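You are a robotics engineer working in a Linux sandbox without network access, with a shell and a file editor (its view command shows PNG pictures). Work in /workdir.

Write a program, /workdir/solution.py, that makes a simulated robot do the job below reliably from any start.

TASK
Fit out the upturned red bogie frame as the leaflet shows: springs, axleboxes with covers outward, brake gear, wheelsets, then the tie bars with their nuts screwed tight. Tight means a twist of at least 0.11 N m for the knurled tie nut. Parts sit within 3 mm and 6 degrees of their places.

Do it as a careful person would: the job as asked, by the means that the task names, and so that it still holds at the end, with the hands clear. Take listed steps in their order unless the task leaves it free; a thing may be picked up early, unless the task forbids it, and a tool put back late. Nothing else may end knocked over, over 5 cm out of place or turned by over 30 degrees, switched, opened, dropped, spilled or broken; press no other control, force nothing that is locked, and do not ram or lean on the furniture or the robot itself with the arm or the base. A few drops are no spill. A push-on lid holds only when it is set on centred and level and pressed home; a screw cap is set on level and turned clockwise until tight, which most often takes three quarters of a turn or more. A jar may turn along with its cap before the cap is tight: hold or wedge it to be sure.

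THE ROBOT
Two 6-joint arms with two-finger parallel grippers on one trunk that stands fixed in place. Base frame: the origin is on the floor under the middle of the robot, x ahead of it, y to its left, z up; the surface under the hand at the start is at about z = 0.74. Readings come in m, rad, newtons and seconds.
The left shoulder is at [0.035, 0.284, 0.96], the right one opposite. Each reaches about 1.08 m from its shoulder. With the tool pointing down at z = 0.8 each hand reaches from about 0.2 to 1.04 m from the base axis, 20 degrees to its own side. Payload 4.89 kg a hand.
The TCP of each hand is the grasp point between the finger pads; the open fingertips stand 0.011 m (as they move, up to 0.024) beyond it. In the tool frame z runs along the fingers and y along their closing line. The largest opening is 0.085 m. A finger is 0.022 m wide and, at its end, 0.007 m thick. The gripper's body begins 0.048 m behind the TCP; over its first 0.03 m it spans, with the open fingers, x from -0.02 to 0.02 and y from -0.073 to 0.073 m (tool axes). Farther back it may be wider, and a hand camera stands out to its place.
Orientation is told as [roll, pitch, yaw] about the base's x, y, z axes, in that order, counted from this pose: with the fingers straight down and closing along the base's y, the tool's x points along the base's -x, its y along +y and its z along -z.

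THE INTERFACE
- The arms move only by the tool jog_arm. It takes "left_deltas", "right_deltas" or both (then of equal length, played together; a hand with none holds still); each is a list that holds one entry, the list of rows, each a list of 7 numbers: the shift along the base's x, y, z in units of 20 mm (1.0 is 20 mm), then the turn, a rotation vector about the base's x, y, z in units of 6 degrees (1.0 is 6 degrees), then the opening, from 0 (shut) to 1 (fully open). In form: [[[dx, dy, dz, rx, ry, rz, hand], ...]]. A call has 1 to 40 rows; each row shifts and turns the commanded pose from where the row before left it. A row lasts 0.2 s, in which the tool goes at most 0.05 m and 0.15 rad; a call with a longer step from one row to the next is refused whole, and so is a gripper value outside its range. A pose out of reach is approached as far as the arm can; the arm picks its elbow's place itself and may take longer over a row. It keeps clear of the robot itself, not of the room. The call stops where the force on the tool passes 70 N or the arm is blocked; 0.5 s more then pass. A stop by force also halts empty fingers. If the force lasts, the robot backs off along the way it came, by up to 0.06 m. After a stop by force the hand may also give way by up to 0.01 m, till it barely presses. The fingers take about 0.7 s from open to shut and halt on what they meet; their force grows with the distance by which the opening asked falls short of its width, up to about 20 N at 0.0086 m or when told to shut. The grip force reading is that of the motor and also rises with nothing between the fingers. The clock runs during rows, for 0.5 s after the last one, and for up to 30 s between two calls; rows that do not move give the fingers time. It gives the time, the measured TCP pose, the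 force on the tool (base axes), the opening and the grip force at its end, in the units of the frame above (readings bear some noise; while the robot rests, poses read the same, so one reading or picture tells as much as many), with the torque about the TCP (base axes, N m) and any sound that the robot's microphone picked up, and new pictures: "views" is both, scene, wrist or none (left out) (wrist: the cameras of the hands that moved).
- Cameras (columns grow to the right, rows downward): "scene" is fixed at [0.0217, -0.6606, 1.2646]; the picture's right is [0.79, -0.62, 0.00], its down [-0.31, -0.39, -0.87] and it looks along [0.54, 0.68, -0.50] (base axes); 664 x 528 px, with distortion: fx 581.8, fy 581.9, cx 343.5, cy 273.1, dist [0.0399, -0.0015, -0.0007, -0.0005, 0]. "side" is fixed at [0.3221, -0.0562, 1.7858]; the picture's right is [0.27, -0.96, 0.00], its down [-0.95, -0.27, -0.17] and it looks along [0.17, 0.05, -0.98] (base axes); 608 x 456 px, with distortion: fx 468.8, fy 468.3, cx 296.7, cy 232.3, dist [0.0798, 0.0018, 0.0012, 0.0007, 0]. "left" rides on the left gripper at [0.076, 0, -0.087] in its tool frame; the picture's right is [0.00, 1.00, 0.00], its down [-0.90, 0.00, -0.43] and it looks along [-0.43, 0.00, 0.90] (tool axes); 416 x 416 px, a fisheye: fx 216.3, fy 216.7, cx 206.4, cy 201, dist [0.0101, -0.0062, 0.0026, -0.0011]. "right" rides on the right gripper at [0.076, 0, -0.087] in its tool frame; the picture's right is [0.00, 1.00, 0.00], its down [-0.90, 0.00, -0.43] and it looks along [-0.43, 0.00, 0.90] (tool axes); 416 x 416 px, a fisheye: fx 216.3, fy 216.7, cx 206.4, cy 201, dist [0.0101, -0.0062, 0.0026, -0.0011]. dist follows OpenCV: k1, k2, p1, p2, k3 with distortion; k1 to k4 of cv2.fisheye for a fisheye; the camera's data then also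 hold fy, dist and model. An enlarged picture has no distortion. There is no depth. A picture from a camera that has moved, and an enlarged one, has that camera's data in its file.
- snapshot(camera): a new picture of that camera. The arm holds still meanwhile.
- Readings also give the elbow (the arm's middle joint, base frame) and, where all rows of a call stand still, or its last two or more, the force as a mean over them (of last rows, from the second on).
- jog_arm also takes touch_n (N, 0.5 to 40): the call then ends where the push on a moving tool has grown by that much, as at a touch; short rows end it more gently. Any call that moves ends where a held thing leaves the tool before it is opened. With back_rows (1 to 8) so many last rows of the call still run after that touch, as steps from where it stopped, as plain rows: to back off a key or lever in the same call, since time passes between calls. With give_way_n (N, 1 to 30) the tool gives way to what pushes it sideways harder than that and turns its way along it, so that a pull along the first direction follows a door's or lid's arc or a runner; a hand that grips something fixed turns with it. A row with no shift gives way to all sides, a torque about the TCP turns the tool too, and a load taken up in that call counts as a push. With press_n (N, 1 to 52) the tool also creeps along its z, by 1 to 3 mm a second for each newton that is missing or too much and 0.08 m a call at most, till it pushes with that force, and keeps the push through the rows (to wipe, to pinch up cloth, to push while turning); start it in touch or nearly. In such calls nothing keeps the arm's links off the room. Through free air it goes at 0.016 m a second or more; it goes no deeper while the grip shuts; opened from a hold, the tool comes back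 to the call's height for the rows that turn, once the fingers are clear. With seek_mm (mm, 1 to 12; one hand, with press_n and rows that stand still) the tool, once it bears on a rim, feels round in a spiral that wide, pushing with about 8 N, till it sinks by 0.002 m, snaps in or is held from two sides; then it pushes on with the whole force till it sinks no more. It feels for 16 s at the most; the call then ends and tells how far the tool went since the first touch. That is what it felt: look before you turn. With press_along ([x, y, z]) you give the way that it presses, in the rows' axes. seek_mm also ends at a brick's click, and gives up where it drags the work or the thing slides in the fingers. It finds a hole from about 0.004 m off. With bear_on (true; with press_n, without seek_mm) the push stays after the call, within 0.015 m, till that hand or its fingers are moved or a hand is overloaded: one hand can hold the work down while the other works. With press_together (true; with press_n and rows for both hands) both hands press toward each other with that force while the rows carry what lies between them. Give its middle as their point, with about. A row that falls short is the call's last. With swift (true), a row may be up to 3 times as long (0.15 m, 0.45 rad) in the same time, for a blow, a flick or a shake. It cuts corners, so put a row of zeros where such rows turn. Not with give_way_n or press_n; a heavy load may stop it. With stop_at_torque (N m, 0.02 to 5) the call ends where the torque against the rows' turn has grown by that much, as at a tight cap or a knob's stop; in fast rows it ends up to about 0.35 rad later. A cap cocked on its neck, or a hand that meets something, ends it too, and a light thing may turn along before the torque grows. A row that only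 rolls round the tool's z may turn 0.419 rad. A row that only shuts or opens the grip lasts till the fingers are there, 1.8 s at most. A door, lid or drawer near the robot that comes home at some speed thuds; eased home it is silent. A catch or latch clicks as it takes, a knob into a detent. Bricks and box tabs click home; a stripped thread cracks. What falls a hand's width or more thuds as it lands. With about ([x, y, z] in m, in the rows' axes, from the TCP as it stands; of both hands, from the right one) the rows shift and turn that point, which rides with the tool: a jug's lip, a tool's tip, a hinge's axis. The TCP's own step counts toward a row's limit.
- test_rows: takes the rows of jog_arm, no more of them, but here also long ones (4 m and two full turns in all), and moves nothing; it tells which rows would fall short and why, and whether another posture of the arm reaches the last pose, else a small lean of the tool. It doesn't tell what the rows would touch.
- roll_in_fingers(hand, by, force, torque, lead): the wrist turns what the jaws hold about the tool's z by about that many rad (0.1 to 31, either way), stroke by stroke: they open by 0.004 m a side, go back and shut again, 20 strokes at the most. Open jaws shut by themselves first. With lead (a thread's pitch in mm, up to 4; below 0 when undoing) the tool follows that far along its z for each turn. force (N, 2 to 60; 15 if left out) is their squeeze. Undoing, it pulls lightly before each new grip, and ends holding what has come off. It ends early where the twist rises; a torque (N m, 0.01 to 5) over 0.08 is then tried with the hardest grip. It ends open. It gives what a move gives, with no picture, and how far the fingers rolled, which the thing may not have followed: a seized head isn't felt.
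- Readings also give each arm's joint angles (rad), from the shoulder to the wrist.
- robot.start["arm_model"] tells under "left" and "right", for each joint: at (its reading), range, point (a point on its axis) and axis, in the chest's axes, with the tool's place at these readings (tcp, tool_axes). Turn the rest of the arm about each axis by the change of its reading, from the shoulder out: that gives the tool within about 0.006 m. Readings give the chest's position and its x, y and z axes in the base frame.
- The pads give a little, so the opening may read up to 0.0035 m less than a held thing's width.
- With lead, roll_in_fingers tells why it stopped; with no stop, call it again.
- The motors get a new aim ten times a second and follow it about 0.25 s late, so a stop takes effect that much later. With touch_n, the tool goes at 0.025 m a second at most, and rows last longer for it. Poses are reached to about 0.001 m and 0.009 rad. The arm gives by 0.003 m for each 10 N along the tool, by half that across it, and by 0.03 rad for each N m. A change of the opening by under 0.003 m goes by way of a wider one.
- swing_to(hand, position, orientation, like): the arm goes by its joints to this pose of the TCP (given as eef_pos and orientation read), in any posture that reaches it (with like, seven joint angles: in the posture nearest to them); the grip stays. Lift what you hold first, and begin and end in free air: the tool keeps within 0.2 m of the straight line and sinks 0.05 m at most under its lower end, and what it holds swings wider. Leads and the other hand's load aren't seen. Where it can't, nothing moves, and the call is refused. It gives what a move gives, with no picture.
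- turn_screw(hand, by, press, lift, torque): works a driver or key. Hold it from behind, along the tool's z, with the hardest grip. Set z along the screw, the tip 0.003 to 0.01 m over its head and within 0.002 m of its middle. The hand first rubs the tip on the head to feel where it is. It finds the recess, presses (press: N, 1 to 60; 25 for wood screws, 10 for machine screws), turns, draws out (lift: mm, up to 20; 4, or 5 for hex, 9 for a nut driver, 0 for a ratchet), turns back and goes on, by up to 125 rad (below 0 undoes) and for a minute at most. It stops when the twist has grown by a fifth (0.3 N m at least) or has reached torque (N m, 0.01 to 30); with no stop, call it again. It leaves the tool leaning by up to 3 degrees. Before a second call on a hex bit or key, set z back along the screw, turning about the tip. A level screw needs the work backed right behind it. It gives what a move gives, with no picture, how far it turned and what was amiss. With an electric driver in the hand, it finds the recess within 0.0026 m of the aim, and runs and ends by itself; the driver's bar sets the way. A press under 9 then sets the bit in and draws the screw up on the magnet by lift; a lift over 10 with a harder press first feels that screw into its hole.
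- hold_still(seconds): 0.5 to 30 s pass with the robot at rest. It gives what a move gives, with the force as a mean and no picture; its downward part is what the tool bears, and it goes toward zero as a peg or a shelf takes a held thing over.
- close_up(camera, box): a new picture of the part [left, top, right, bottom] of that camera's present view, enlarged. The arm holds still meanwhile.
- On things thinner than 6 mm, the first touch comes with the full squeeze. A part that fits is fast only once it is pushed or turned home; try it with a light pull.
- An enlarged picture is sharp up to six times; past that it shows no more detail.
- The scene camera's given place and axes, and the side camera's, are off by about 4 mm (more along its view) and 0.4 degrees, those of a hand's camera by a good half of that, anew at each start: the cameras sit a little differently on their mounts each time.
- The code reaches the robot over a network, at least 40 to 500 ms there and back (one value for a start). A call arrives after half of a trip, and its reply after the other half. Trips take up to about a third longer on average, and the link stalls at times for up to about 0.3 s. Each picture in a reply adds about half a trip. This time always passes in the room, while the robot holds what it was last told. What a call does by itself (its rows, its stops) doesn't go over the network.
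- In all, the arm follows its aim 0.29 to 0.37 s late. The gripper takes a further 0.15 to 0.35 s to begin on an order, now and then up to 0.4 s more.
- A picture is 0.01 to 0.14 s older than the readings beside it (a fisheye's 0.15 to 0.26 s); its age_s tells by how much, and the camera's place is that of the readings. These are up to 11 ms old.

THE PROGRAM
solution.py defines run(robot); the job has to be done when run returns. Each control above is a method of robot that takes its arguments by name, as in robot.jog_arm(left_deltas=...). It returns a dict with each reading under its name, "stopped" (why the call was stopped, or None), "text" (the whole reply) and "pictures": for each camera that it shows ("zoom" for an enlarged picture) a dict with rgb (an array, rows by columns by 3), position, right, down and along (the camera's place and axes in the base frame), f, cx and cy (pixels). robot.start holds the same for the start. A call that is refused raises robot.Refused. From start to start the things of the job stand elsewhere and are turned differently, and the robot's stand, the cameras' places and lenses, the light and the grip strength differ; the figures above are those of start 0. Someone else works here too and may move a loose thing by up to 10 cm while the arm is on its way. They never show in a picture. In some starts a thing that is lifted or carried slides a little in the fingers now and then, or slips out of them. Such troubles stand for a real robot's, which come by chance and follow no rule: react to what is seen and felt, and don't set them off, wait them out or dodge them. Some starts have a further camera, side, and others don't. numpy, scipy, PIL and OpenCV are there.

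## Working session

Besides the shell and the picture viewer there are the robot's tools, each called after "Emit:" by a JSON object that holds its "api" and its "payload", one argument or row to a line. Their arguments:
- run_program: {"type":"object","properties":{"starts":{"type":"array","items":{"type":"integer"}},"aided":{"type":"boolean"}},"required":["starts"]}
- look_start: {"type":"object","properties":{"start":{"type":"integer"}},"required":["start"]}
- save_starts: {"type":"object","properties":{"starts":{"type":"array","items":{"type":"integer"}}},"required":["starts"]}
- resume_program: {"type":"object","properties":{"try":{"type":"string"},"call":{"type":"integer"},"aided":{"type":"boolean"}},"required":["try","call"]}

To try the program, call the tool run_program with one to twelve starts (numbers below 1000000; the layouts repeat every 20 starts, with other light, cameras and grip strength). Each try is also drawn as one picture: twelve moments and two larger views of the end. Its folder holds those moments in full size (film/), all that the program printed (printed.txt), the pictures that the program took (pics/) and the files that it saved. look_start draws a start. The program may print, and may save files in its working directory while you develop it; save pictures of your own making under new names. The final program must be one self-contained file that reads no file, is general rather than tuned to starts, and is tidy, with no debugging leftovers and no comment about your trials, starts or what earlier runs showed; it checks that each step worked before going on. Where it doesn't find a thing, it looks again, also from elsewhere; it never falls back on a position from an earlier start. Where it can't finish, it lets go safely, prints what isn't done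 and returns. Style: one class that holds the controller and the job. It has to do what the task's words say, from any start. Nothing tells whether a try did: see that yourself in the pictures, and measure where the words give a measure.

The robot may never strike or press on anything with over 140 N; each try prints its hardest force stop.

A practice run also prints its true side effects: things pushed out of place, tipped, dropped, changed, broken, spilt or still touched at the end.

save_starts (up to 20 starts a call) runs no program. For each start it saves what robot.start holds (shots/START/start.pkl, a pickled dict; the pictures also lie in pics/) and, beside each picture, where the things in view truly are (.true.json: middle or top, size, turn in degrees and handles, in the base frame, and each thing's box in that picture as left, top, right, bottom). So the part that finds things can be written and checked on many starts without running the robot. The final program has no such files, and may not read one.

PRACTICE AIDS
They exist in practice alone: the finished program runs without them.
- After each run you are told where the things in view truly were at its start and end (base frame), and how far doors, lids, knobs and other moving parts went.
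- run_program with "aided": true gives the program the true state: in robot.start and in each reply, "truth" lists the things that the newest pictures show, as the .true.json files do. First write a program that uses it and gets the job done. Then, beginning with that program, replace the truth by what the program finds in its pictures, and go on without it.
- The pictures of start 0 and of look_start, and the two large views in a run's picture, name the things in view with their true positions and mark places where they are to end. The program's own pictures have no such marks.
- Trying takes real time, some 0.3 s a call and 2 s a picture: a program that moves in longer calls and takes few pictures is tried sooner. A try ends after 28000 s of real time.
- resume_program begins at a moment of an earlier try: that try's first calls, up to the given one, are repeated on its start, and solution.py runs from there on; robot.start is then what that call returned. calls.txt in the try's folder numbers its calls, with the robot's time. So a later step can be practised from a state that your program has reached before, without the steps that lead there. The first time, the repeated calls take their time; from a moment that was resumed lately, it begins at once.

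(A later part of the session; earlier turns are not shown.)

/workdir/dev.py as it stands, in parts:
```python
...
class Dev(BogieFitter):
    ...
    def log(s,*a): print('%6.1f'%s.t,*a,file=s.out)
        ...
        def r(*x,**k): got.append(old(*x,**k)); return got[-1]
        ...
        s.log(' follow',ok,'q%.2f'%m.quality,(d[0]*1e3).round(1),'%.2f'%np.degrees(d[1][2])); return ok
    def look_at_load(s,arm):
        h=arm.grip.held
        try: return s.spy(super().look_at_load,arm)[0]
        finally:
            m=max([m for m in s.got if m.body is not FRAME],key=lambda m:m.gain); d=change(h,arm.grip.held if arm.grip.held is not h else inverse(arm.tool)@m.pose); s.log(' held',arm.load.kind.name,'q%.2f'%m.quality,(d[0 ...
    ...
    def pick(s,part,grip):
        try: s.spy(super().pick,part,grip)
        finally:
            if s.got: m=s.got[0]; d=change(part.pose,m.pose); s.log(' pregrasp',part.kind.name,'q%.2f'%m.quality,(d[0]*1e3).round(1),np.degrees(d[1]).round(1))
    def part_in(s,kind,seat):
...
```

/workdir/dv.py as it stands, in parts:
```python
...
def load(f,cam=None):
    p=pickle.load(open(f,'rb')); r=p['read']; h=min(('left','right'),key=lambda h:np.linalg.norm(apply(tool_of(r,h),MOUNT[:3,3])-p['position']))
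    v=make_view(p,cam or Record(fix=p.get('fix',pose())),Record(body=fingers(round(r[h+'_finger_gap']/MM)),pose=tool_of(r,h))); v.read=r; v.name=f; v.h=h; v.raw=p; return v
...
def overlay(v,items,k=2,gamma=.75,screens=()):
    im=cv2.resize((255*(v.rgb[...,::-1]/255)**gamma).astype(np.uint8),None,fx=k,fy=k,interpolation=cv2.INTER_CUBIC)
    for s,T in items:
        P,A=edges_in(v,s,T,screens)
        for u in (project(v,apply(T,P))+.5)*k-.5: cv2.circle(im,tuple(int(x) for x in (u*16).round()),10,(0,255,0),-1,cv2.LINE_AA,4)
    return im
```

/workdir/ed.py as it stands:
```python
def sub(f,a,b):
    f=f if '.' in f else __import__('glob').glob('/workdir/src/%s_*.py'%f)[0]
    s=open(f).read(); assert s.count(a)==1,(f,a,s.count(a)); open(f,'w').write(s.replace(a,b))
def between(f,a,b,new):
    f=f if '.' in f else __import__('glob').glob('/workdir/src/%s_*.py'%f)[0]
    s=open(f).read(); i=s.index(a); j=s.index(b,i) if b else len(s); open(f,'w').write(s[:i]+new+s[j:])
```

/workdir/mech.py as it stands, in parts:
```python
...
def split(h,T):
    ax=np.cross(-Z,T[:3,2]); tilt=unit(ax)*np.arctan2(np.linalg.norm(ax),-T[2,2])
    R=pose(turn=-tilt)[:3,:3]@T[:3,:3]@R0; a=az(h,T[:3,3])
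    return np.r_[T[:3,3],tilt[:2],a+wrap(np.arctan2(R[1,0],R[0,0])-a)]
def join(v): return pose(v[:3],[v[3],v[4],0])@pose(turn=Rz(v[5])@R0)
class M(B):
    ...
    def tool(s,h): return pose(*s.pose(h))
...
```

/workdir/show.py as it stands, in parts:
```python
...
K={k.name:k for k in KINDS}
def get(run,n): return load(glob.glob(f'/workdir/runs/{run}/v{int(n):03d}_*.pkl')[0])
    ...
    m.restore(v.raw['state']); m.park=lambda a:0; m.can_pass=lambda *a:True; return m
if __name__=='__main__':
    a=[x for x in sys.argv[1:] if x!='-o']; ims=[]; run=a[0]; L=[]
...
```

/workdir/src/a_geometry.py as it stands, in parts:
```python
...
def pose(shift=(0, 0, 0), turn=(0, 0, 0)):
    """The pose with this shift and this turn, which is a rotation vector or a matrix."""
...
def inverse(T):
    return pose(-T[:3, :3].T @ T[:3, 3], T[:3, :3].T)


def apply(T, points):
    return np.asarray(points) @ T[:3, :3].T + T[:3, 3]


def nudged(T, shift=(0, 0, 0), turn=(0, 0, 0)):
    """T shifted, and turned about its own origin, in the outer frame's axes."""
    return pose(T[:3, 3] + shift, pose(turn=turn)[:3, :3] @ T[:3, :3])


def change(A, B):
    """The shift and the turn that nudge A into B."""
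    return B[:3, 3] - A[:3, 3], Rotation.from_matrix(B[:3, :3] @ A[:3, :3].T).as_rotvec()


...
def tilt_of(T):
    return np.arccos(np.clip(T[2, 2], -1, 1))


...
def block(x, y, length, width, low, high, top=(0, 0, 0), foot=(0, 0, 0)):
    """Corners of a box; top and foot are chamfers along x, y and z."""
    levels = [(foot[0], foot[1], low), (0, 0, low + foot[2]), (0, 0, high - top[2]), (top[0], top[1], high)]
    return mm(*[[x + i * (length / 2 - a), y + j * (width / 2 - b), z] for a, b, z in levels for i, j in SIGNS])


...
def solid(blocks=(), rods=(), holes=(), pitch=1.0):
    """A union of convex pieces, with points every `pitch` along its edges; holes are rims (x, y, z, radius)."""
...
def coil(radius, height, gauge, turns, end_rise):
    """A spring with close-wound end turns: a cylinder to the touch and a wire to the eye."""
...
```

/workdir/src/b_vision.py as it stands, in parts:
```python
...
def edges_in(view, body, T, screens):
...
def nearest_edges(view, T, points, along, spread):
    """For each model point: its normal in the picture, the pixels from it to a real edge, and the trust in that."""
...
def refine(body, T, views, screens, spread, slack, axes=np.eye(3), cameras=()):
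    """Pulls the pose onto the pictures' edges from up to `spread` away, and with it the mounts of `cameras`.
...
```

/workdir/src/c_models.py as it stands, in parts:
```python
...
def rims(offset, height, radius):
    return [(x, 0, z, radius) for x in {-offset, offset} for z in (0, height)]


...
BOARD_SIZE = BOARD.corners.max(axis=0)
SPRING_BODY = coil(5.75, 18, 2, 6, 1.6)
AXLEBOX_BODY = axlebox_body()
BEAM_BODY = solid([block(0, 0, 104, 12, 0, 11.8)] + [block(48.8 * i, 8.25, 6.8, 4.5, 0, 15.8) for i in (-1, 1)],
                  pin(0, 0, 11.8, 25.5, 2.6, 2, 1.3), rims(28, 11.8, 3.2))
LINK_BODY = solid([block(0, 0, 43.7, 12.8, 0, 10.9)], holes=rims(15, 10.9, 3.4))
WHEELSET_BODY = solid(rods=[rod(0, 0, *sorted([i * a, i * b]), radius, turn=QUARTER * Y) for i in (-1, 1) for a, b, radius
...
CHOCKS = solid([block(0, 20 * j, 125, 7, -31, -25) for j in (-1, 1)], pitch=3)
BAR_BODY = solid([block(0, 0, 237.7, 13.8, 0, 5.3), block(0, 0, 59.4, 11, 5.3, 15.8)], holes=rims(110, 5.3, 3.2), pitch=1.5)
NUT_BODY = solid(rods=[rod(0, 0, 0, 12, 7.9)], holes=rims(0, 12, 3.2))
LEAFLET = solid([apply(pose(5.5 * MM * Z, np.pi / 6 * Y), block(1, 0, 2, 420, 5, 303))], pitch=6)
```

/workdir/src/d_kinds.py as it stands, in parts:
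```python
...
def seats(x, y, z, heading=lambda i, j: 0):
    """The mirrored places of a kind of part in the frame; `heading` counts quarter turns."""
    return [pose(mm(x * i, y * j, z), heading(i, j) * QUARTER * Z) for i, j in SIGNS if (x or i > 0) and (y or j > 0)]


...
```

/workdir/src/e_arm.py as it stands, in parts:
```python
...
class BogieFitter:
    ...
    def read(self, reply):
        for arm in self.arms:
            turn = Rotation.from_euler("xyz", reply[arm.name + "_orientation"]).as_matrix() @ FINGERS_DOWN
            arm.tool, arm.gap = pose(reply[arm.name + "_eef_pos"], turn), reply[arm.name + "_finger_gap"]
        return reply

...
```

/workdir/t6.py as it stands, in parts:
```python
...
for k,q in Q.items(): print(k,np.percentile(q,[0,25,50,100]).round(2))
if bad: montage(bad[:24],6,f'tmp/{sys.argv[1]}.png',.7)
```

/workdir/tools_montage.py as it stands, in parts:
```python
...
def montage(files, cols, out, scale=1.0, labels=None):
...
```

View /workdir/tmp/a.png

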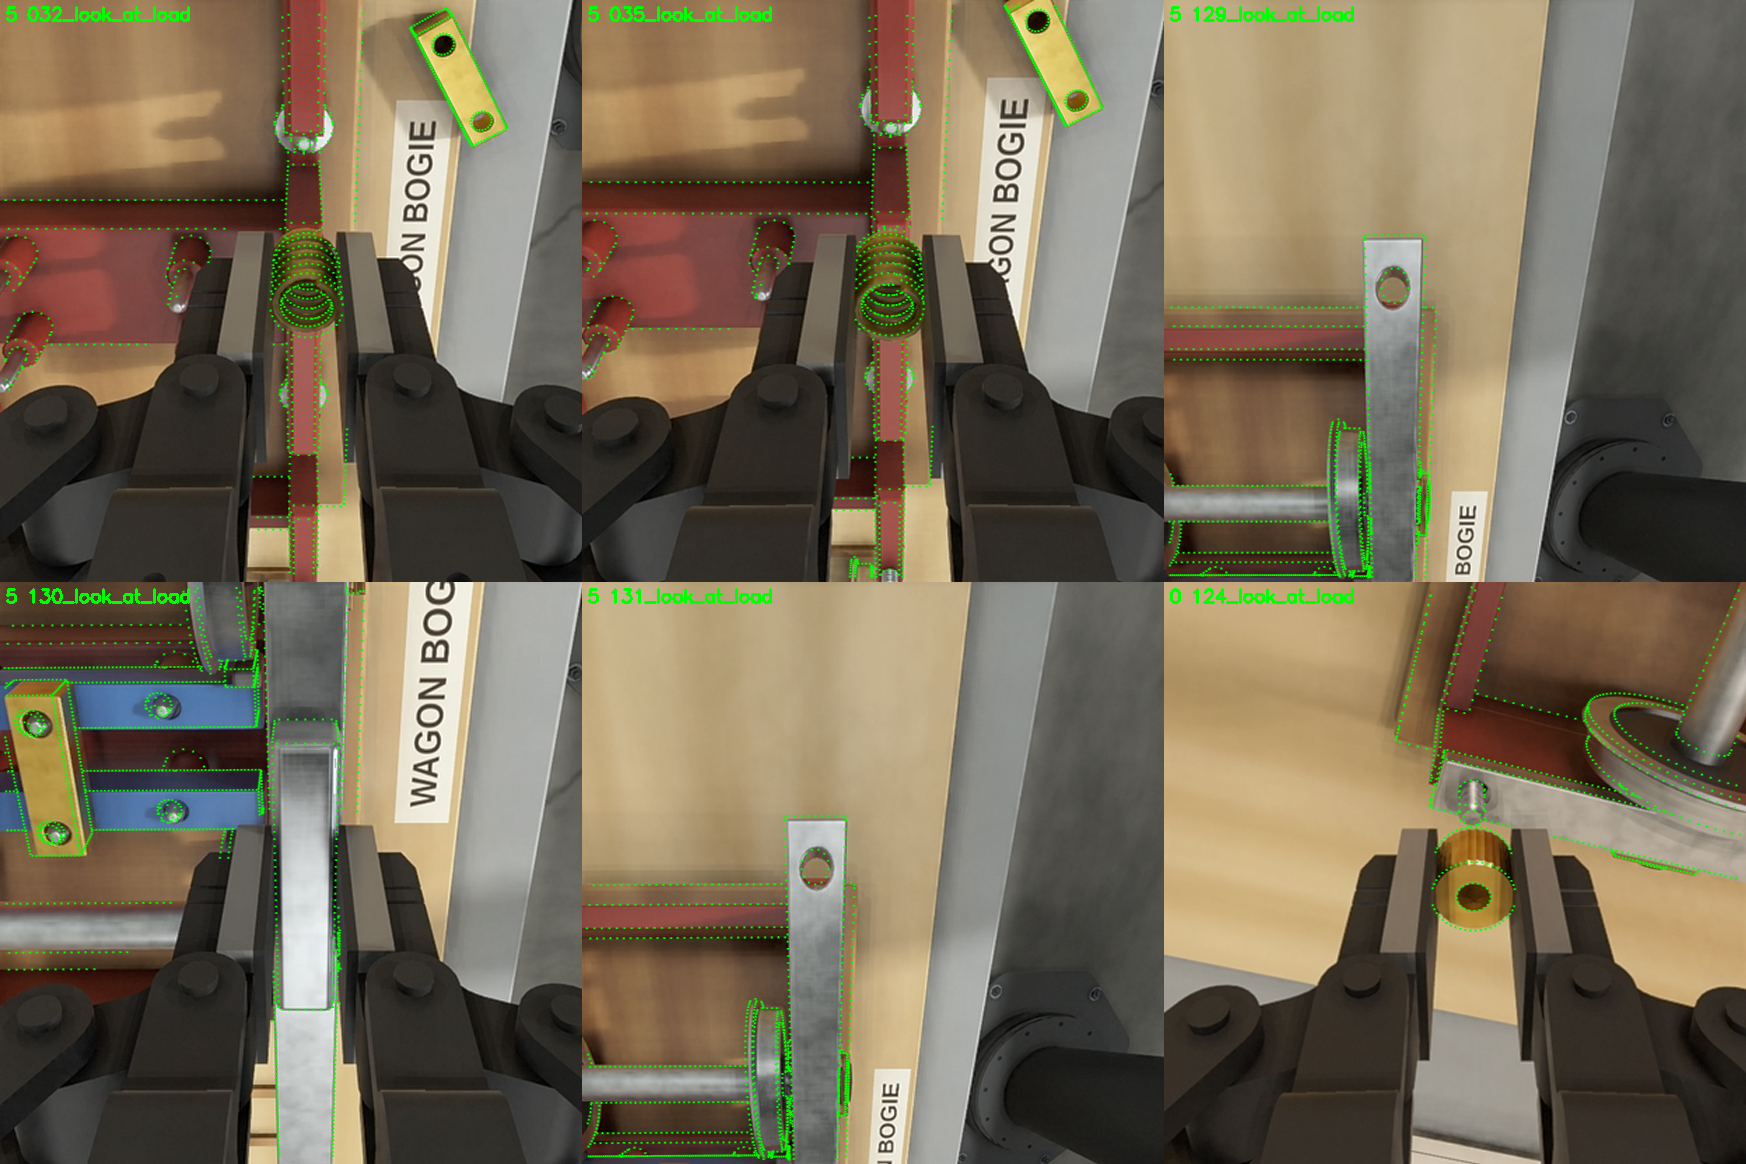

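```bash
cd /workdir && cat > t11.py <<'EOF'
from show import *
import inspect as I
def picks(run):
    out=[]
    for f in sorted(glob.glob(f'runs/{run}/v*_pick.pkl')):
        n=int(os.path.basename(f)[1:4]); v=load(f); S=v.raw['state']; name,T=min(S['loose'],key=lambda e:np.linalg.norm(apply(e[1],K[e[0]].body.middle)-v.raw['target']))
        out.append(Record(n=n,name=name,T=T,run=run,S=S))
    return out
def slot(x,z,r,l): return [(x+s*l,0,z,r) for s in(-1,1)]
def spring(r=5.75,h=18,g=2,t=6,e=1.6): return coil(r,h,g,t,e)
def nut(h=12,r=7.7,q=3.1): return solid(rods=[rod(0,0,0,h,r)],holes=rims(0,h,q))
def link(L=43.7,W=12.8,H=10.9,q=3.4): return solid([block(0,0,L,W,0,H)],holes=rims(15,H,q))
def bar(L=237.7,W=13.8,H=5.6,l=59.4,w=11.3,h=15.8,hr=3.5): return solid([block(0,0,L,W,0,H),block(0,0,l,w,H,h)],holes=rims(110,H,hr),pitch=1.5)
def beam(L=104,W=12,H=11.8,ph=25.5,pr=2.6,q=3.2): return solid([block(0, 0, L, W, 0, H)] + [block(48.8 * i, W/2+2.25, 6.8, 4.5, 0, 15.8) for i in (-1, 1)], pin(0, 0, H, ph, pr, 2, 1.3), rims(28, H, q))
if __name__=='__main__':
  A=[p for s in(0,5,8) for p in picks(f'010_start{s}')]; ims=[]
  for f in [globals()[a] for a in sys.argv[2:]]:
    D=[p for p in A if f.__name__ in p.name and tilt_of(p.T)<.02][:9]
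    D=[(p.T,[get(p.run,p.n-k) for k in(0,1,2)],[Record(body=FRAME,pose=p.S['frame'])]) for p in D]
    P={q.name:q.default for q in I.signature(f).parameters.values()}
    def fits(P):
        b=f(**P); return [refine(b,T,V,S,.4*MM,np.r_[mm(3,3,.1),1e-4,1e-4,.5]) for T,V,S in D]
    def sc(P):
        return np.mean([np.concatenate([nearest_edges(v,m.pose,*edges_in(v,m.body,m.pose,S),.15*MM)[2] for v in V[:1]+V]).mean() for m,(T,V,S) in zip(fits(P),D)])
    best=sc(P); print(f.__name__,'start %.3f'%best)
    for step in(.3,.1):
        for key in P:
            for sg in(1,-1):
                while True:
                    Q=dict(P); Q[key]=round(P[key]+sg*step,2); v=sc(Q)
                    if v>best+.0005: best,P=v,Q
                    else: break
    print('%.3f'%best,P)
    for m,(T,V,S) in list(zip(fits(P),D))[:3 if f is spring else 1]: ims.append(overlay(V[0],[(m.body,m.pose)],2)[166:666,166:666])
  montage(ims,4,f'tmp/{sys.argv[1]}.png',.8)
EOF
python t11.py a spring nut > tmp/o1 2>&1 & python t11.py b link bar beam > tmp/o2 2>&1; wait; cat tmp/o1 tmp/o2
```

```text
spring start 0.626
0.631 {'r': 5.75, 'h': 18, 'g': 1.9, 't': 6, 'e': 1.6}
nut start 0.581
0.596 {'h': 11.7, 'r': 7.8, 'q': 3.1}
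link start 0.677
0.700 {'L': 43.3, 'W': 12.9, 'H': 10.6, 'q': 3.3}
bar start 0.746
0.770 {'L': 237.4, 'W': 13.8, 'H': 4.7, 'l': 59.1, 'w': 9.5, 'h': 15.8, 'hr': 3.5}
beam start 0.752
0.766 {'L': 103.6, 'W': 11.9, 'H': 11.8, 'ph': 25.2, 'pr': 2.7, 'q': 3.1}
```

View /workdir/tmp/a.png

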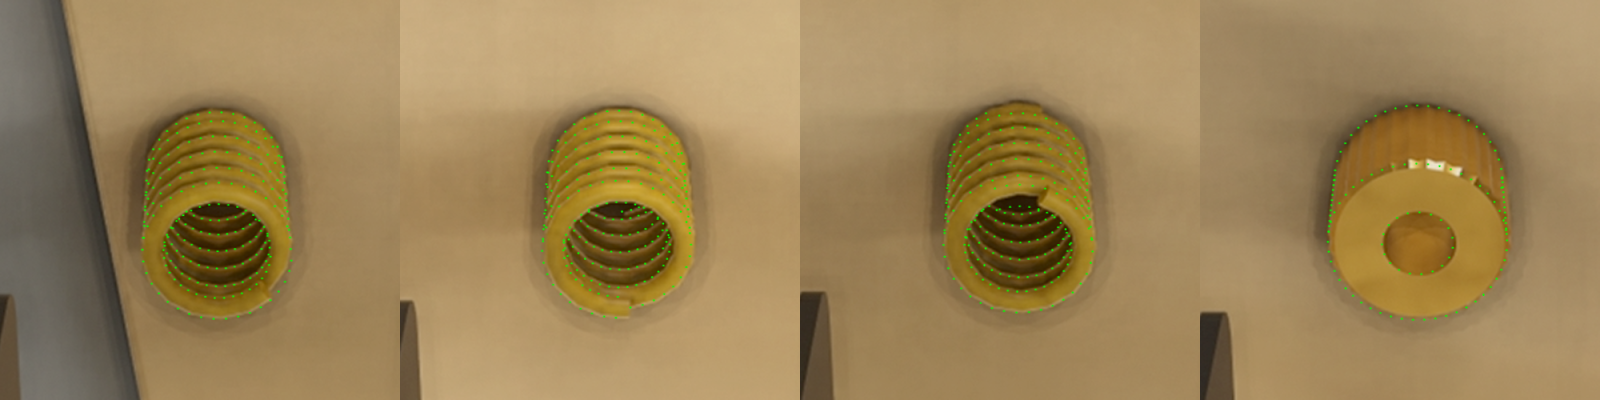

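```bash
cd /workdir && python - <<'EOF'
from ed import *
sub('c','coil(5.75, 18, 2, 6, 1.6)','coil(5.75, 18, 1.9, 6, 1.6)')
sub('c','solid(rods=[rod(0, 0, 0, 12, 7.9)], holes=rims(0, 12, 3.2))','solid(rods=[rod(0, 0, 0, 11.8, 7.7)], holes=rims(0, 11.8, 3.1))')
sub('c','solid([block(0, 0, 43.7, 12.8, 0, 10.9)], holes=rims(15, 10.9, 3.4))','solid([block(0, 0, 43.5, 12.9, 0, 10.7)], holes=rims(15, 10.7, 3.3))')
sub('c','block(0, 0, 104, 12, 0, 11.8)','block(0, 0, 103.7, 12, 0, 11.8)')
between('c','BAR_BODY =','NUT_BODY =','''BAR_BODY = solid([block(0, 0, 237.5, 13.8, 0, 5), block(0, 0, 59.2, 10.6, 5, 15.8)], holes=rims(110, 5, 3.5), pitch=1.5)
''')
EOF
cat > t12.py <<'EOF'
from show import *
import re
for run in sys.argv[1:]:
    L=open(f'runs/{run}/log.txt').read().split('\n'); i=0; fresh=False; out=[]
    for i,l in enumerate(L):
        if 'pregrasp' in l: fresh=True; V=[]
        if fresh and 'pic' in l and 'look_at_load' in l: V.append(get(run,re.search(r'v(\d+)',l)[1]))
        if fresh and ' held' in l:
            fresh=False; v=V[0]; S=v.raw['state']; name,held=[x for x in S['load'] if x][0]; k=K[name]; tool=v.hand.pose
            t=next(x for x in L[i:] if 'TOUCH' in x or 'release' in x); z=float(re.search(r'\[([^\]]*)\]',t)[1].split()[2])
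            implied=z-1e3*(S['frame']@k.seats[0]@pose(k.proud*Z)@inverse(held))[2,3]
            o='%-10s depth %5.1f |'%(name,implied)
            for slack in (np.r_[mm(.1,1,3),.002,.004,.004],np.r_[mm(.3,1,3),.002,.01,.004]):
                R=[refine(k.body,tool@nudged(held,s*Z),V,[],MM,slack,tool[:3,:3]) for s in mm(0,-3,3,6)]; R.sort(key=lambda m:-m.gain); m=R[0]; d=change(held,inverse(tool)@m.pose)
                other=[r.gain for r in R if abs(r.pose[2,3]-m.pose[2,3])>.001]
                o+=' q%.2f %s %s 2nd %.2f |'%(m.quality,' '.join('%4.1f'%x for x in d[0]*1e3),' '.join('%4.1f'%x for x in np.degrees(d[1])[1:]),max(other+[0])/m.gain)
            print(run[9:],o)
EOF
python t12.py 010_start0 010_start5 010_start8
```

```text
0 spring     depth  -0.3 | q0.61 -0.0 -0.5 -0.8  0.0 -0.0 2nd 0.82 | q0.62 -0.1 -0.5 -0.7  0.1 -0.0 2nd 0.80 |
0 spring     depth  -0.3 | q0.57  0.0  0.8  0.1 -0.0  0.0 2nd 0.98 | q0.57  0.1  0.8 -0.0 -0.1  0.0 2nd 0.93 |
0 spring     depth   0.1 | q0.56  0.0  0.6  0.6 -0.1  0.0 2nd 0.77 | q0.56  0.0  0.6  0.5 -0.4  0.0 2nd 0.72 |
0 spring     depth   0.2 | q0.65 -0.0  0.4 -1.0 -0.1  0.0 2nd 0.63 | q0.66 -0.1  0.4 -0.8 -0.4  0.0 2nd 0.62 |
0 axlebox    depth  -0.1 | q0.67 -0.0  0.3 -0.4  0.0 -0.1 2nd 0.26 | q0.66 -0.1  0.3 -0.4  0.0 -0.1 2nd 0.30 |
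0 axlebox    depth   0.2 | q0.72 -0.0  0.3  0.2 -0.0  0.0 2nd 0.28 | q0.72 -0.0  0.3  0.2 -0.1  0.0 2nd 0.37 |
0 axlebox    depth   0.1 | q0.65 -0.0  0.5 -0.4  0.0 -0.0 2nd 0.33 | q0.67 -0.1  0.5 -0.2  0.0 -0.0 2nd 0.34 |
0 axlebox    depth  -0.2 | q0.66 -0.0  0.3 -0.2 -0.1  0.0 2nd 0.36 | q0.66 -0.0  0.3 -0.2 -0.2  0.0 2nd 0.37 |
0 brake beam depth  -0.2 | q0.72  0.0 -0.4  0.3 -0.0  0.0 2nd 0.00 | q0.72  0.1 -0.4  0.3  0.0  0.0 2nd 0.00 |
0 brake beam depth   0.4 | q0.72  0.0 -0.5  0.2  0.1  0.0 2nd 0.00 | q0.72  0.1 -0.5  0.1  0.2 -0.0 2nd 0.00 |
0 brake link depth   0.3 | q0.75 -0.0  0.6 -0.4  0.0 -0.0 2nd 0.26 | q0.75 -0.1  0.6 -0.3 -0.1 -0.0 2nd 0.28 |
0 wheelset   depth   0.0 | q0.61  0.2 -0.4 -0.3 -0.2  0.1 2nd 0.00 | q0.65  0.6 -0.4 -0.9 -0.1  0.1 2nd 0.00 |
0 wheelset   depth  -0.2 | q0.67  0.0 -0.5 -0.7 -0.1 -0.1 2nd 0.00 | q0.67  0.0 -0.5 -0.7 -0.1 -0.1 2nd 0.00 |
0 tie bar    depth   0.6 | q0.37 -0.0 -0.5 -0.7  0.1  0.0 2nd 0.00 | q0.62 -0.4 -0.5 -0.2  0.2  0.0 2nd 0.00 |
0 tie bar    depth   0.4 | q0.40 -0.0 -1.0 -0.3  0.1 -0.0 2nd 0.00 | q0.52 -0.4 -0.9  0.6  0.2 -0.0 2nd 0.00 |
0 nut        depth   5.2 | q0.71 -0.0  0.2 -0.2  0.0 -0.0 2nd 0.00 | q0.74 -0.3  0.2  0.2  0.3 -0.0 2nd 0.00 |
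0 nut        depth   5.3 | q0.67 -0.0  0.1  0.1  0.0 -0.0 2nd 0.00 | q0.70 -0.2  0.1  0.4  0.2 -0.0 2nd 0.00 |
0 nut        depth   5.2 | q0.64 -0.0  0.2 -0.9  0.0  0.0 2nd 0.00 | q0.67 -0.3  0.2 -0.5  0.2  0.0 2nd 0.00 |
5 spring     depth   0.5 | q0.56 -0.0  0.2  0.5  0.1 -0.0 2nd 0.93 | q0.56 -0.0  0.3  0.6  0.3 -0.0 2nd 0.90 |
5 spring     depth  12.4 | q0.62 -0.0 -0.6  3.0  0.0 -0.0 2nd 0.83 | q0.62 -0.1 -0.6  3.1  0.1  0.0 2nd 0.83 |
5 spring     depth   0.3 | q0.56 -0.0  0.4  0.3 -0.0  0.0 2nd 0.92 | q0.56 -0.0  0.4  0.3 -0.2  0.0 2nd 0.95 |
5 spring     depth   0.2 | q0.64 -0.0 -0.0  0.1  0.0 -0.0 2nd 0.82 | q0.64 -0.1 -0.0  0.3  0.1 -0.0 2nd 0.81 |
5 spring     depth   0.0 | q0.65  0.0  0.2  0.4  0.0 -0.0 2nd 0.61 | q0.65  0.0  0.3  0.4  0.2 -0.0 2nd 0.60 |
5 axlebox    depth   0.7 | q0.69  0.0 -0.5  1.0 -0.0  0.0 2nd 0.29 | q0.70  0.0 -0.6  0.9 -0.2  0.0 2nd 0.30 |
5 axlebox    depth   0.4 | q0.68 -0.0  0.5  0.4 -0.0 -0.0 2nd 0.31 | q0.68 -0.1  0.5  0.4 -0.1 -0.0 2nd 0.36 |
5 axlebox    depth   0.3 | q0.67 -0.0  0.3  0.2 -0.0 -0.1 2nd 0.49 | q0.67 -0.1  0.3  0.3 -0.1 -0.1 2nd 0.56 |
5 axlebox    depth   0.4 | q0.63 -0.0 -0.6  1.2 -0.0  0.0 2nd 0.28 | q0.63  0.0 -0.6  1.1 -0.2  0.0 2nd 0.27 |
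5 brake beam depth  -0.5 | q0.34  0.1  0.0  1.5 -0.2 -0.1 2nd 0.71 | q0.48  0.6  0.0  1.2 -0.7 -0.1 2nd 0.62 |
5 brake beam depth  -0.2 | q0.30  0.1 -0.4  1.8 -0.1 -0.1 2nd 0.61 | q0.37  0.5 -0.3  1.5 -0.6 -0.1 2nd 0.53 |
5 brake link depth   1.7 | q0.73  0.0  0.7  0.8 -0.0 -0.1 2nd 0.04 | q0.73  0.0  0.7  0.8 -0.1 -0.1 2nd 0.05 |
5 wheelset   depth  -0.4 | q0.66  0.1  0.5 -1.1 -0.1 -0.1 2nd 0.00 | q0.65  0.2  0.5 -1.0  0.0 -0.1 2nd 0.00 |
5 wheelset   depth   0.2 | q0.63  0.2  0.5 -0.2 -0.3 -0.0 2nd 0.06 | q0.66  0.5  0.5 -0.7 -0.3 -0.1 2nd 0.90 |
5 tie bar    depth   0.5 | q0.58 -0.1 -0.9 -0.6  0.1  0.1 2nd 0.00 | q0.68 -0.3 -0.9 -0.6  0.5  0.1 2nd 0.00 |
5 tie bar    depth  16.1 | q0.56 -0.1 -0.5  0.8 -0.1 -0.1 2nd 0.00 | q0.66 -0.4 -0.5  0.7  0.2 -0.1 2nd 0.00 |
5 tie bar    depth   6.0 | q0.25 -0.0 -0.5  0.0  0.0  0.1 2nd 0.91 | q0.33 -0.2 -0.5  0.1  0.3  0.1 2nd 0.92 |
5 nut        depth   6.1 | q0.74 -0.0  0.2  0.9  0.0  0.0 2nd 0.00 | q0.76 -0.2  0.2  1.2  0.2  0.0 2nd 0.00 |
5 nut        depth  -0.0 | q0.70 -0.0 -0.0  0.0  0.0 -0.0 2nd 0.00 | q0.72 -0.2 -0.0  0.2  0.1 -0.0 2nd 0.00 |
5 nut        depth   5.4 | q0.72 -0.0 -0.2 -0.0  0.0 -0.0 2nd 0.00 | q0.74 -0.2 -0.2  0.2  0.2 -0.0 2nd 0.00 |
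5 nut        depth  -0.3 | q0.69 -0.0 -0.3  0.6  0.0  0.0 2nd 0.00 | q0.71 -0.2 -0.3  0.9  0.2  0.0 2nd 0.00 |
8 spring     depth   0.1 | q0.55  0.0  0.7  0.2 -0.0 -0.0 2nd 0.77 | q0.55  0.0  0.7  0.2 -0.1 -0.0 2nd 0.77 |
8 spring     depth  -0.6 | q0.57 -0.0 -0.3  0.0  0.1 -0.0 2nd 0.82 | q0.58 -0.1 -0.3  0.2  0.3 -0.0 2nd 0.77 |
8 spring     depth   0.8 | q0.62 -0.0  0.0  0.2  0.0 -0.0 2nd 0.74 | q0.62 -0.1  0.0  0.3  0.1 -0.0 2nd 0.77 |
8 spring     depth   0.4 | q0.57 -0.0 -0.0  0.0 -0.0  0.0 2nd 0.89 | q0.57 -0.0 -0.0  0.0 -0.3  0.0 2nd 0.89 |
8 axlebox    depth  -0.6 | q0.75 -0.0  0.2 -1.2  0.0 -0.0 2nd 0.28 | q0.76 -0.1  0.2 -1.1  0.0 -0.0 2nd 0.28 |
8 axlebox    depth  -0.2 | q0.71 -0.0  1.0 -0.8  0.0 -0.0 2nd 0.21 | q0.71 -0.1  1.0 -0.6  0.1 -0.0 2nd 0.30 |
8 axlebox    depth  -0.0 | q0.64  0.0 -0.1 -0.1 -0.1  0.0 2nd 0.45 | q0.66 -0.0 -0.1 -0.2 -0.3  0.0 2nd 0.46 |
8 axlebox    depth  -0.5 | q0.69 -0.0  0.6 -0.8  0.0 -0.0 2nd 0.29 | q0.71 -0.1  0.6 -0.6  0.1 -0.0 2nd 0.33 |
8 brake beam depth   2.2 | q0.69 -0.1  0.1 -0.9 -0.0  0.0 2nd 0.35 | q0.71 -0.3  0.1 -0.6 -0.2  0.0 2nd 0.37 |
8 brake beam depth   0.6 | q0.45  0.1  0.2  1.3 -0.1 -0.2 2nd 0.40 | q0.54  0.4  0.2  1.0 -0.1 -0.2 2nd 0.39 |
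8 brake link depth   0.0 | q0.78 -0.0  0.6 -1.3  0.1 -0.1 2nd 0.27 | q0.79 -0.2  0.6 -1.2  0.2 -0.1 2nd 0.30 |
8 wheelset   depth  -0.2 | q0.73  0.0  0.2 -1.1 -0.1 -0.1 2nd 0.00 | q0.72  0.1  0.2 -1.4 -0.1 -0.1 2nd 0.00 |
8 wheelset   depth  -0.2 | q0.72  0.2  0.0 -0.5  0.1 -0.1 2nd 0.00 | q0.72  0.4  0.0 -0.9  0.2 -0.1 2nd 0.00 |
8 tie bar    depth   0.2 | q0.55  0.1 -0.8 -0.8  0.1 -0.2 2nd 0.00 | q0.67  0.2 -0.8 -0.6  0.3 -0.2 2nd 0.84 |
8 tie bar    depth   1.3 | q0.56  0.0 -0.6  1.8  0.0 -0.2 2nd 0.00 | q0.56  0.0 -0.6  1.8  0.0 -0.2 2nd 0.00 |
8 nut        depth  -0.3 | q0.66 -0.0  0.6 -0.4  0.0  0.0 2nd 0.00 | q0.68 -0.3  0.6 -0.0  0.2  0.0 2nd 0.00 |
8 nut        depth   5.5 | q0.75 -0.0  0.7  0.2  0.0  0.0 2nd 0.00 | q0.78 -0.2  0.7  0.5  0.2 -0.0 2nd 0.00 |
8 nut        depth   0.9 | q0.72 -0.0  0.6 -0.4  0.0  0.0 2nd 0.00 | q0.74 -0.2  0.6 -0.2  0.2 -0.0 2nd 0.00 |
8 nut        depth   5.2 | q0.71 -0.0  0.7  0.1  0.0  0.0 2nd 0.00 | q0.74 -0.3  0.7  0.4  0.2 -0.0 2nd 0.00 |
8 nut        depth   5.1 | q0.73 -0.0  0.3 -0.3  0.0  0.0 2nd 0.00 | q0.74 -0.2  0.3  0.0  0.2 -0.0 2nd 0.00 |
```

```bash
cd /workdir && cat > t13.py <<'EOF'
from show import *
import re
for run in sys.argv[1:]:
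    L=open(f'runs/{run}/log.txt').read().split('\n'); V=[]; F0=None; o=[]
    for i,l in enumerate(L):
        if 'pic' in l and ('look_at_load' in l or 'part_in' in l): V.append(get(run,re.search(r'v(\d+)',l)[1]))
        if ' follow' in l:
            v=V[0]; S=v.raw['state']; F0=S['frame'] if F0 is None else F0
            scr=[Record(body=K[n].body,pose=F0@T) for n,T in S['fitted']]+[Record(body=K[x[0]].body,pose=v.hand.pose@x[1]) for x in S['load'] if x]
            nm=[k for k in KINDS if k.name in L[i+1]][0]; seat=min(nm.seats,key=lambda s:np.linalg.norm((F0@s)[:2,3]-v.raw['target'][:2]))
            if 'part_in' in v.name: scr.append(Record(body=nm.body,pose=F0@seat))
            a=refine(FRAME,F0,V,scr,.3*MM,np.r_[mm(.1,.1,.05),1e-5,1e-5,1e-4]); b=refine(FRAME,F0,V,scr,2*MM,np.r_[mm(3,3,.05),1e-5,1e-5,.002])
            o.append('%s %s%-4s %.2f %.2f %s %.2f'%(os.path.basename(v.name)[1:4],'H' if 'load' in v.name else ' ',nm.name[-4:],a.quality,b.quality,'%4.1f %4.1f'%tuple(((b.pose-F0)@seat)[:2,3]*1e3),np.degrees(change(F0,b.pose)[1][2]))); V=[]
    print(run); o=[x.ljust(36) for x in o]
    for i in range(0,len(o),5): print('|'.join(o[i:i+5]))
EOF
python t13.py 010_start5 > tmp/o1 & python t13.py 010_start8 > tmp/o2; wait; cat tmp/o1 tmp/o2
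```

```text
010_start5
026 Hring 0.61 0.74 -0.4 -0.9 -0.01 |027  ring 0.65 0.63  0.1 -0.4 0.06  |032 Hring 0.66 0.68 -0.3  0.2 -0.04 |033 Hring 0.65 0.67 -0.2  0.2 -0.01 |034 Hring 0.67 0.68 -0.0  0.4 -0.00 
035 Hring 0.67 0.68 -0.2  0.1 -0.01 |036 Hring 0.65 0.65  0.1 -0.2 -0.03 |037 Hring 0.66 0.65 -0.2 -0.2 -0.00 |040  ring 0.59 0.67  0.2 -0.6 -0.01 |045 Hring 0.28 0.75 -0.1 -1.4 0.05  
046  ring 0.32 0.61  0.3 -0.9 0.02  |051 Hring 0.52 0.66 -0.4 -0.9 0.02  |052  ring 0.56 0.61  0.4 -0.4 -0.01 |057 Hring 0.46 0.70 -0.3 -1.1 0.04  |058  ring 0.63 0.65  0.2 -0.3 0.02  
063 Hebox 0.64 0.66 -0.3  0.1 0.01  |064  ebox 0.54 0.55  0.1 -0.2 0.10  |069 Hebox 0.46 0.74  0.0 -1.2 0.04  |070  ebox 0.53 0.53  0.0 -0.8 0.05  |075 Hebox 0.62 0.68 -0.4 -0.7 -0.01 
076  ebox 0.54 0.59  0.2 -0.6 -0.22 |081 Hebox 0.78 0.79  0.2  0.2 -0.08 |082  ebox 0.64 0.66 -0.3 -0.3 -0.08 |087 Hbeam 0.66 0.67  0.4  0.0 0.08  |089  beam 0.66 0.66  0.2  0.2 0.02  
094 Hbeam 0.68 0.68  0.3 -0.1 0.05  |096  beam 0.64 0.64  0.2 -0.0 0.07  |101 Hlink 0.50 0.76 -0.2 -0.8 0.03  |102  link 0.70 0.73 -0.0 -0.5 0.08  |107 Hlset 0.65 0.66  0.1 -0.3 0.07  
109  lset 0.65 0.65  0.2 -0.5 0.00  |114 Hlset 0.65 0.65  0.1 -0.2 0.00  |116  lset 0.66 0.66  0.2 -0.3 0.04  |121 H bar 0.67 0.66  0.1  0.1 0.04  |123   bar 0.53 0.54  0.3 -0.7 -0.01 
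128 H bar 0.55 0.63  1.5 -0.2 0.09  |130 H bar 0.56 0.64  1.6 -0.2 0.10  |132 H bar 0.59 0.63  1.6 -0.5 0.13  |134 H bar 0.62 0.63  1.7 -0.2 0.12  |136 H bar 0.58 0.63  1.6 -0.3 0.13  
138 H bar 0.56 0.66  1.6 -0.4 0.14  |142   bar 0.66 0.66  0.0 -0.5 0.03  |147 H bar 0.53 0.62  1.4 -0.2 0.09  |149 H bar 0.58 0.61  1.7 -0.2 0.11  |151 H bar 0.56 0.64  1.5 -0.4 0.08  
153 H bar 0.57 0.63  1.8  0.1 0.07  |155 H bar 0.58 0.63  1.7 -0.3 0.11  |157   bar 0.63 0.64  0.3 -0.4 0.01  |162 Hnut  0.33 0.48  0.6 -0.7 -0.04 |163 Hnut  0.31 0.45  1.0 -0.7 -0.06 
164  nut  0.49 0.67  0.2 -0.8 -0.05 |168  nut  0.58 0.60 -0.1 -0.6 -0.02 |173 Hnut  0.35 0.48  0.9 -0.7 -0.05 |174  nut  0.41 0.61  0.5 -0.9 -0.04 |176  nut  0.48 0.69  0.3 -0.8 -0.04 
181 Hnut  0.57 0.67  0.6 -1.0 0.13  |182 Hnut  0.54 0.66  0.8 -1.0 0.13  |183  nut  0.50 0.60  0.0 -1.2 -0.06 |185  nut  0.44 0.69  0.5 -0.9 0.01  |190 Hnut  0.59 0.74  0.6 -0.1 0.01  
191  nut  0.49 0.46 -0.3 -0.1 0.05  |193  nut  0.60 0.60 -0.1 -0.3 -0.00 
010_start8
029 Hring 0.69 0.71  0.2 -0.3 0.05  |030  ring 0.70 0.74 -0.2 -0.2 0.06  |035 Hring 0.72 0.74  0.4  0.2 0.05  |036  ring 0.65 0.70  0.4  0.1 0.09  |041 Hring 0.52 0.62  0.9 -0.1 -0.07 
042  ring 0.70 0.71  0.5  0.0 -0.05 |051  ring 0.67 0.66  0.3  0.1 -0.01 |056 Hring 0.72 0.76  0.4 -0.1 -0.00 |057  ring 0.71 0.69  0.2  0.2 0.01  |062 Hebox 0.68 0.70  0.1 -0.4 0.07  
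063  ebox 0.66 0.77 -0.4 -0.1 0.14  |068 Hebox 0.73 0.73  0.0 -0.1 0.00  |069  ebox 0.75 0.75  0.1  0.1 0.01  |074 Hebox 0.59 0.62  0.6 -0.2 -0.02 |075  ebox 0.61 0.61  0.6  0.1 -0.02 
080 Hebox 0.68 0.74  0.6 -0.0 -0.02 |081  ebox 0.75 0.76  0.2  0.1 0.05  |086 Hbeam 0.74 0.74  0.2 -0.1 -0.01 |088 Hbeam 0.72 0.73  0.2 -0.2 -0.01 |090  beam 0.76 0.76 -0.1  0.1 0.02  
095 Hbeam 0.74 0.75  0.0 -0.4 -0.00 |097  beam 0.74 0.74  0.0 -0.1 0.02  |102 Hlink 0.72 0.75  0.3 -0.4 -0.04 |103  link 0.67 0.69  0.3 -0.0 -0.00 |108 Hlset 0.72 0.73 -0.1 -0.4 0.07  
110  lset 0.74 0.74 -0.3  0.0 0.05  |115 Hlset 0.73 0.73  0.2 -0.1 -0.04 |117  lset 0.68 0.68  0.0 -0.1 -0.04 |122 H bar 0.64 0.64  0.0 -0.1 0.03  |124   bar 0.55 0.55  0.1 -0.2 0.06  
129 H bar 0.83 0.83 -0.1  0.2 0.05  |131   bar 0.71 0.71 -0.2  0.2 0.09  |136 Hnut  0.56 0.56  0.1 -0.4 -0.04 |137  nut  0.49 0.55 -0.3 -0.2 -0.07 |139  nut  0.56 0.63  0.2 -0.2 -0.07 
144 Hnut  0.42 0.54  0.3 -0.6 -0.05 |145 Hnut  0.48 0.58  0.4 -0.6 -0.09 |146  nut  0.73 0.73 -0.0  0.1 0.01  |150  nut  0.60 0.59 -0.1 -0.1 0.05  |158 Hnut  0.63 0.63  0.2 -0.1 0.07  
159  nut  0.70 0.71  0.2  0.1 0.05  |161  nut  0.79 0.79  0.1  0.1 -0.02 |166 Hnut  0.42 0.58  0.7 -0.0 0.05  |167  nut  0.42 0.52  0.6 -0.1 0.07  |171  nut  0.55 0.55  0.3 -0.0 -0.06 
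176 Hnut  0.43 0.59  0.7 -0.3 0.08  |177 Hnut  0.43 0.54  0.6 -0.0 0.04  |178  nut  0.45 0.52  0.5 -0.0 0.09  
```

```bash
cd /workdir && cat > t14.py <<'EOF'
from show import *
ims=[]
for run,n in(('010_start5',87),('010_start5',94),('010_start8',95),('010_start5',147)):
    V=[get(run,n),get(run,n+1)]; v=V[0]; S=v.raw['state']; name,held=[x for x in S['load'] if x][0]; k=K[name]; tool=v.hand.pose
    for sl in (.3,1,3):
        m=refine(k.body,tool@held,V,[],1.5*MM,np.r_[mm(sl,1,3),.002,.01,.004],tool[:3,:3]); d=change(held,inverse(tool)@m.pose); print(run,n,sl,'%.2f'%m.quality,(d[0]*1e3).round(1),np.degrees(d[1]).round(1))
    if n in(94,147): ims+=[overlay(w,[(k.body,tool@held)],2)[100:750,280:550] for w in V]; p=get(run,n-1); T=min(p.raw['state']['loose'],key=lambda e:np.linalg.norm(e[1][:3,3]-p.raw['target']))[1]; ims.append(overlay(p,[(k.body,T)],2)[50:700,280:550])
montage(ims,6,'tmp/a.png')
EOF
python t14.py; grep -E "FRAME" runs/010_start*/log.txt | cut -c1-260;  awk '$1>730 && $1<765' runs/010_start5/log.txt | grep -E "TOUCH|held|follow|plan|pregr|ident|pick" | cut -c1-150 | sed -E 's/ +/ /g'
```

```text
010_start5 87 0.3 0.44 [0.5 0.  1.2] [-0.  -0.5 -0.1]
010_start5 87 1 0.68 [ 1.6  0.1 -0. ] [-0.  -0.1 -0. ]
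010_start5 87 3 0.68 [ 1.7  0.1 -0.1] [-0.  -0.1 -0. ]
010_start5 94 0.3 0.37 [ 0.5 -0.3  1.5] [-0.  -0.5 -0.1]
010_start5 94 1 0.67 [ 2.  -0.3 -0.1] [-0.  -0.2 -0.1]
010_start5 94 3 0.69 [ 2.1 -0.3 -0.2] [-0.  -0.1 -0.1]
010_start8 95 0.3 0.54 [0.4 0.2 1. ] [ 0.  -0.1 -0.2]
010_start8 95 1 0.68 [1.  0.2 0.3] [ 0.   0.2 -0.2]
010_start8 95 3 0.68 [1.1 0.2 0.2] [ 0.   0.2 -0.2]
010_start5 147 0.3 0.25 [-0.2 -0.5  0.2] [-0.   0.2  0.1]
010_start5 147 1 0.70 [-1.6 -0.5  1.2] [-0.   0.4  0.1]
010_start5 147 3 0.70 [-1.7 -0.5  1.2] [-0.   0.5  0. ]
runs/010_start0/log.txt:  50.7 FRAME [504.5   0.2 749. ] [ 0. -0. 90.] q0.71 ['[-1.  -1.6  1.1] [-0.2 -0.2 -0.1]', '[-1.8 -0.6 -1.2] [0.1 0.2 0. ]']
runs/010_start5/log.txt:  52.0 FRAME [555.7 -49.9 749.1] [-0.  0. 90.] q0.66 ['[-0.4  1.1  0.8] [ 0.   0.2 -0. ]', '[ 3.6  0.  -4. ] [-0.  -0.1 -0. ]']
runs/010_start8/log.txt:  54.9 FRAME [554.2   0.8 749.3] [ 0.   0.  90.2] q0.71 ['[ 0.4 -1.1 -1.8] [-0.3  0.1 -0.1]', '[-1.1  0.7  3. ] [-0.   0.2 -0.1]']
 732.7 ident brake beam q0.67 [532.5 328.8 761.4] tilt 0
 732.7 plan brake beam ('left', array([-0. , 0. , -0.16]), array([-0. , -0. , -3.14]), array([-0. , -2.2, 15.5]), 'gap 26 margin 2.5') cpu 0.1
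 739.5 mv l pick>t True [531.9 329.8 812.2] [ 0. -0. -0.16] e [-1. -1.3 0.3] 0.005 gap 26.2 [0.5, 0.6, 0.5] 
 739.5 pic v093_pick (416, 416)
 741.0 mv l pick True [532.2 331.1 801.5] [ 0. -0. -0.16] e [-0.6 -0.2 0.1] 0.004 gap 26.2 [0.1, 0.7, 0.0] 
 741.9 mv l pick>s True [532.2 331.1 801.5] [ 0. -0. -0.16] e [-0.6 -0.2 0.1] 0.004 gap 26.2 [-0.8, 0.5, 0.5] 
 742.9 mv l pick>s True [532.2 331.3 801.5] [-0.01 -0. -0.16] e [-0.6 -0. 0.1] 0.006 gap 26.2 [-0.1, -0.1, 0.0] 
 745.3 mv l pick True [531.9 331.2 777.3] [-0.01 -0. -0.16] e [-0.9 -0.1 0.4] 0.006 gap 26.2 [-0.5, -0.6, 0.9] 
 747.0 mv l pick True [531.9 331.2 777.4] [-0. -0. -0.16] e [-0.6 -0.1 0.4] 0.003 gap 12.0 [0.3, 0.9, 0.1] 
 747.0 pregrasp brake beam q0.68 [-0.2 0.3 -0. ] [ 0. 0. -0.]
 753.4 follow True q0.71 [ 0.2 0. -0.4] 0.09
 753.4 held brake beam q0.66 [ 1.7 -0.3 0.5] [-0.1 -0.2 -0.1]
```

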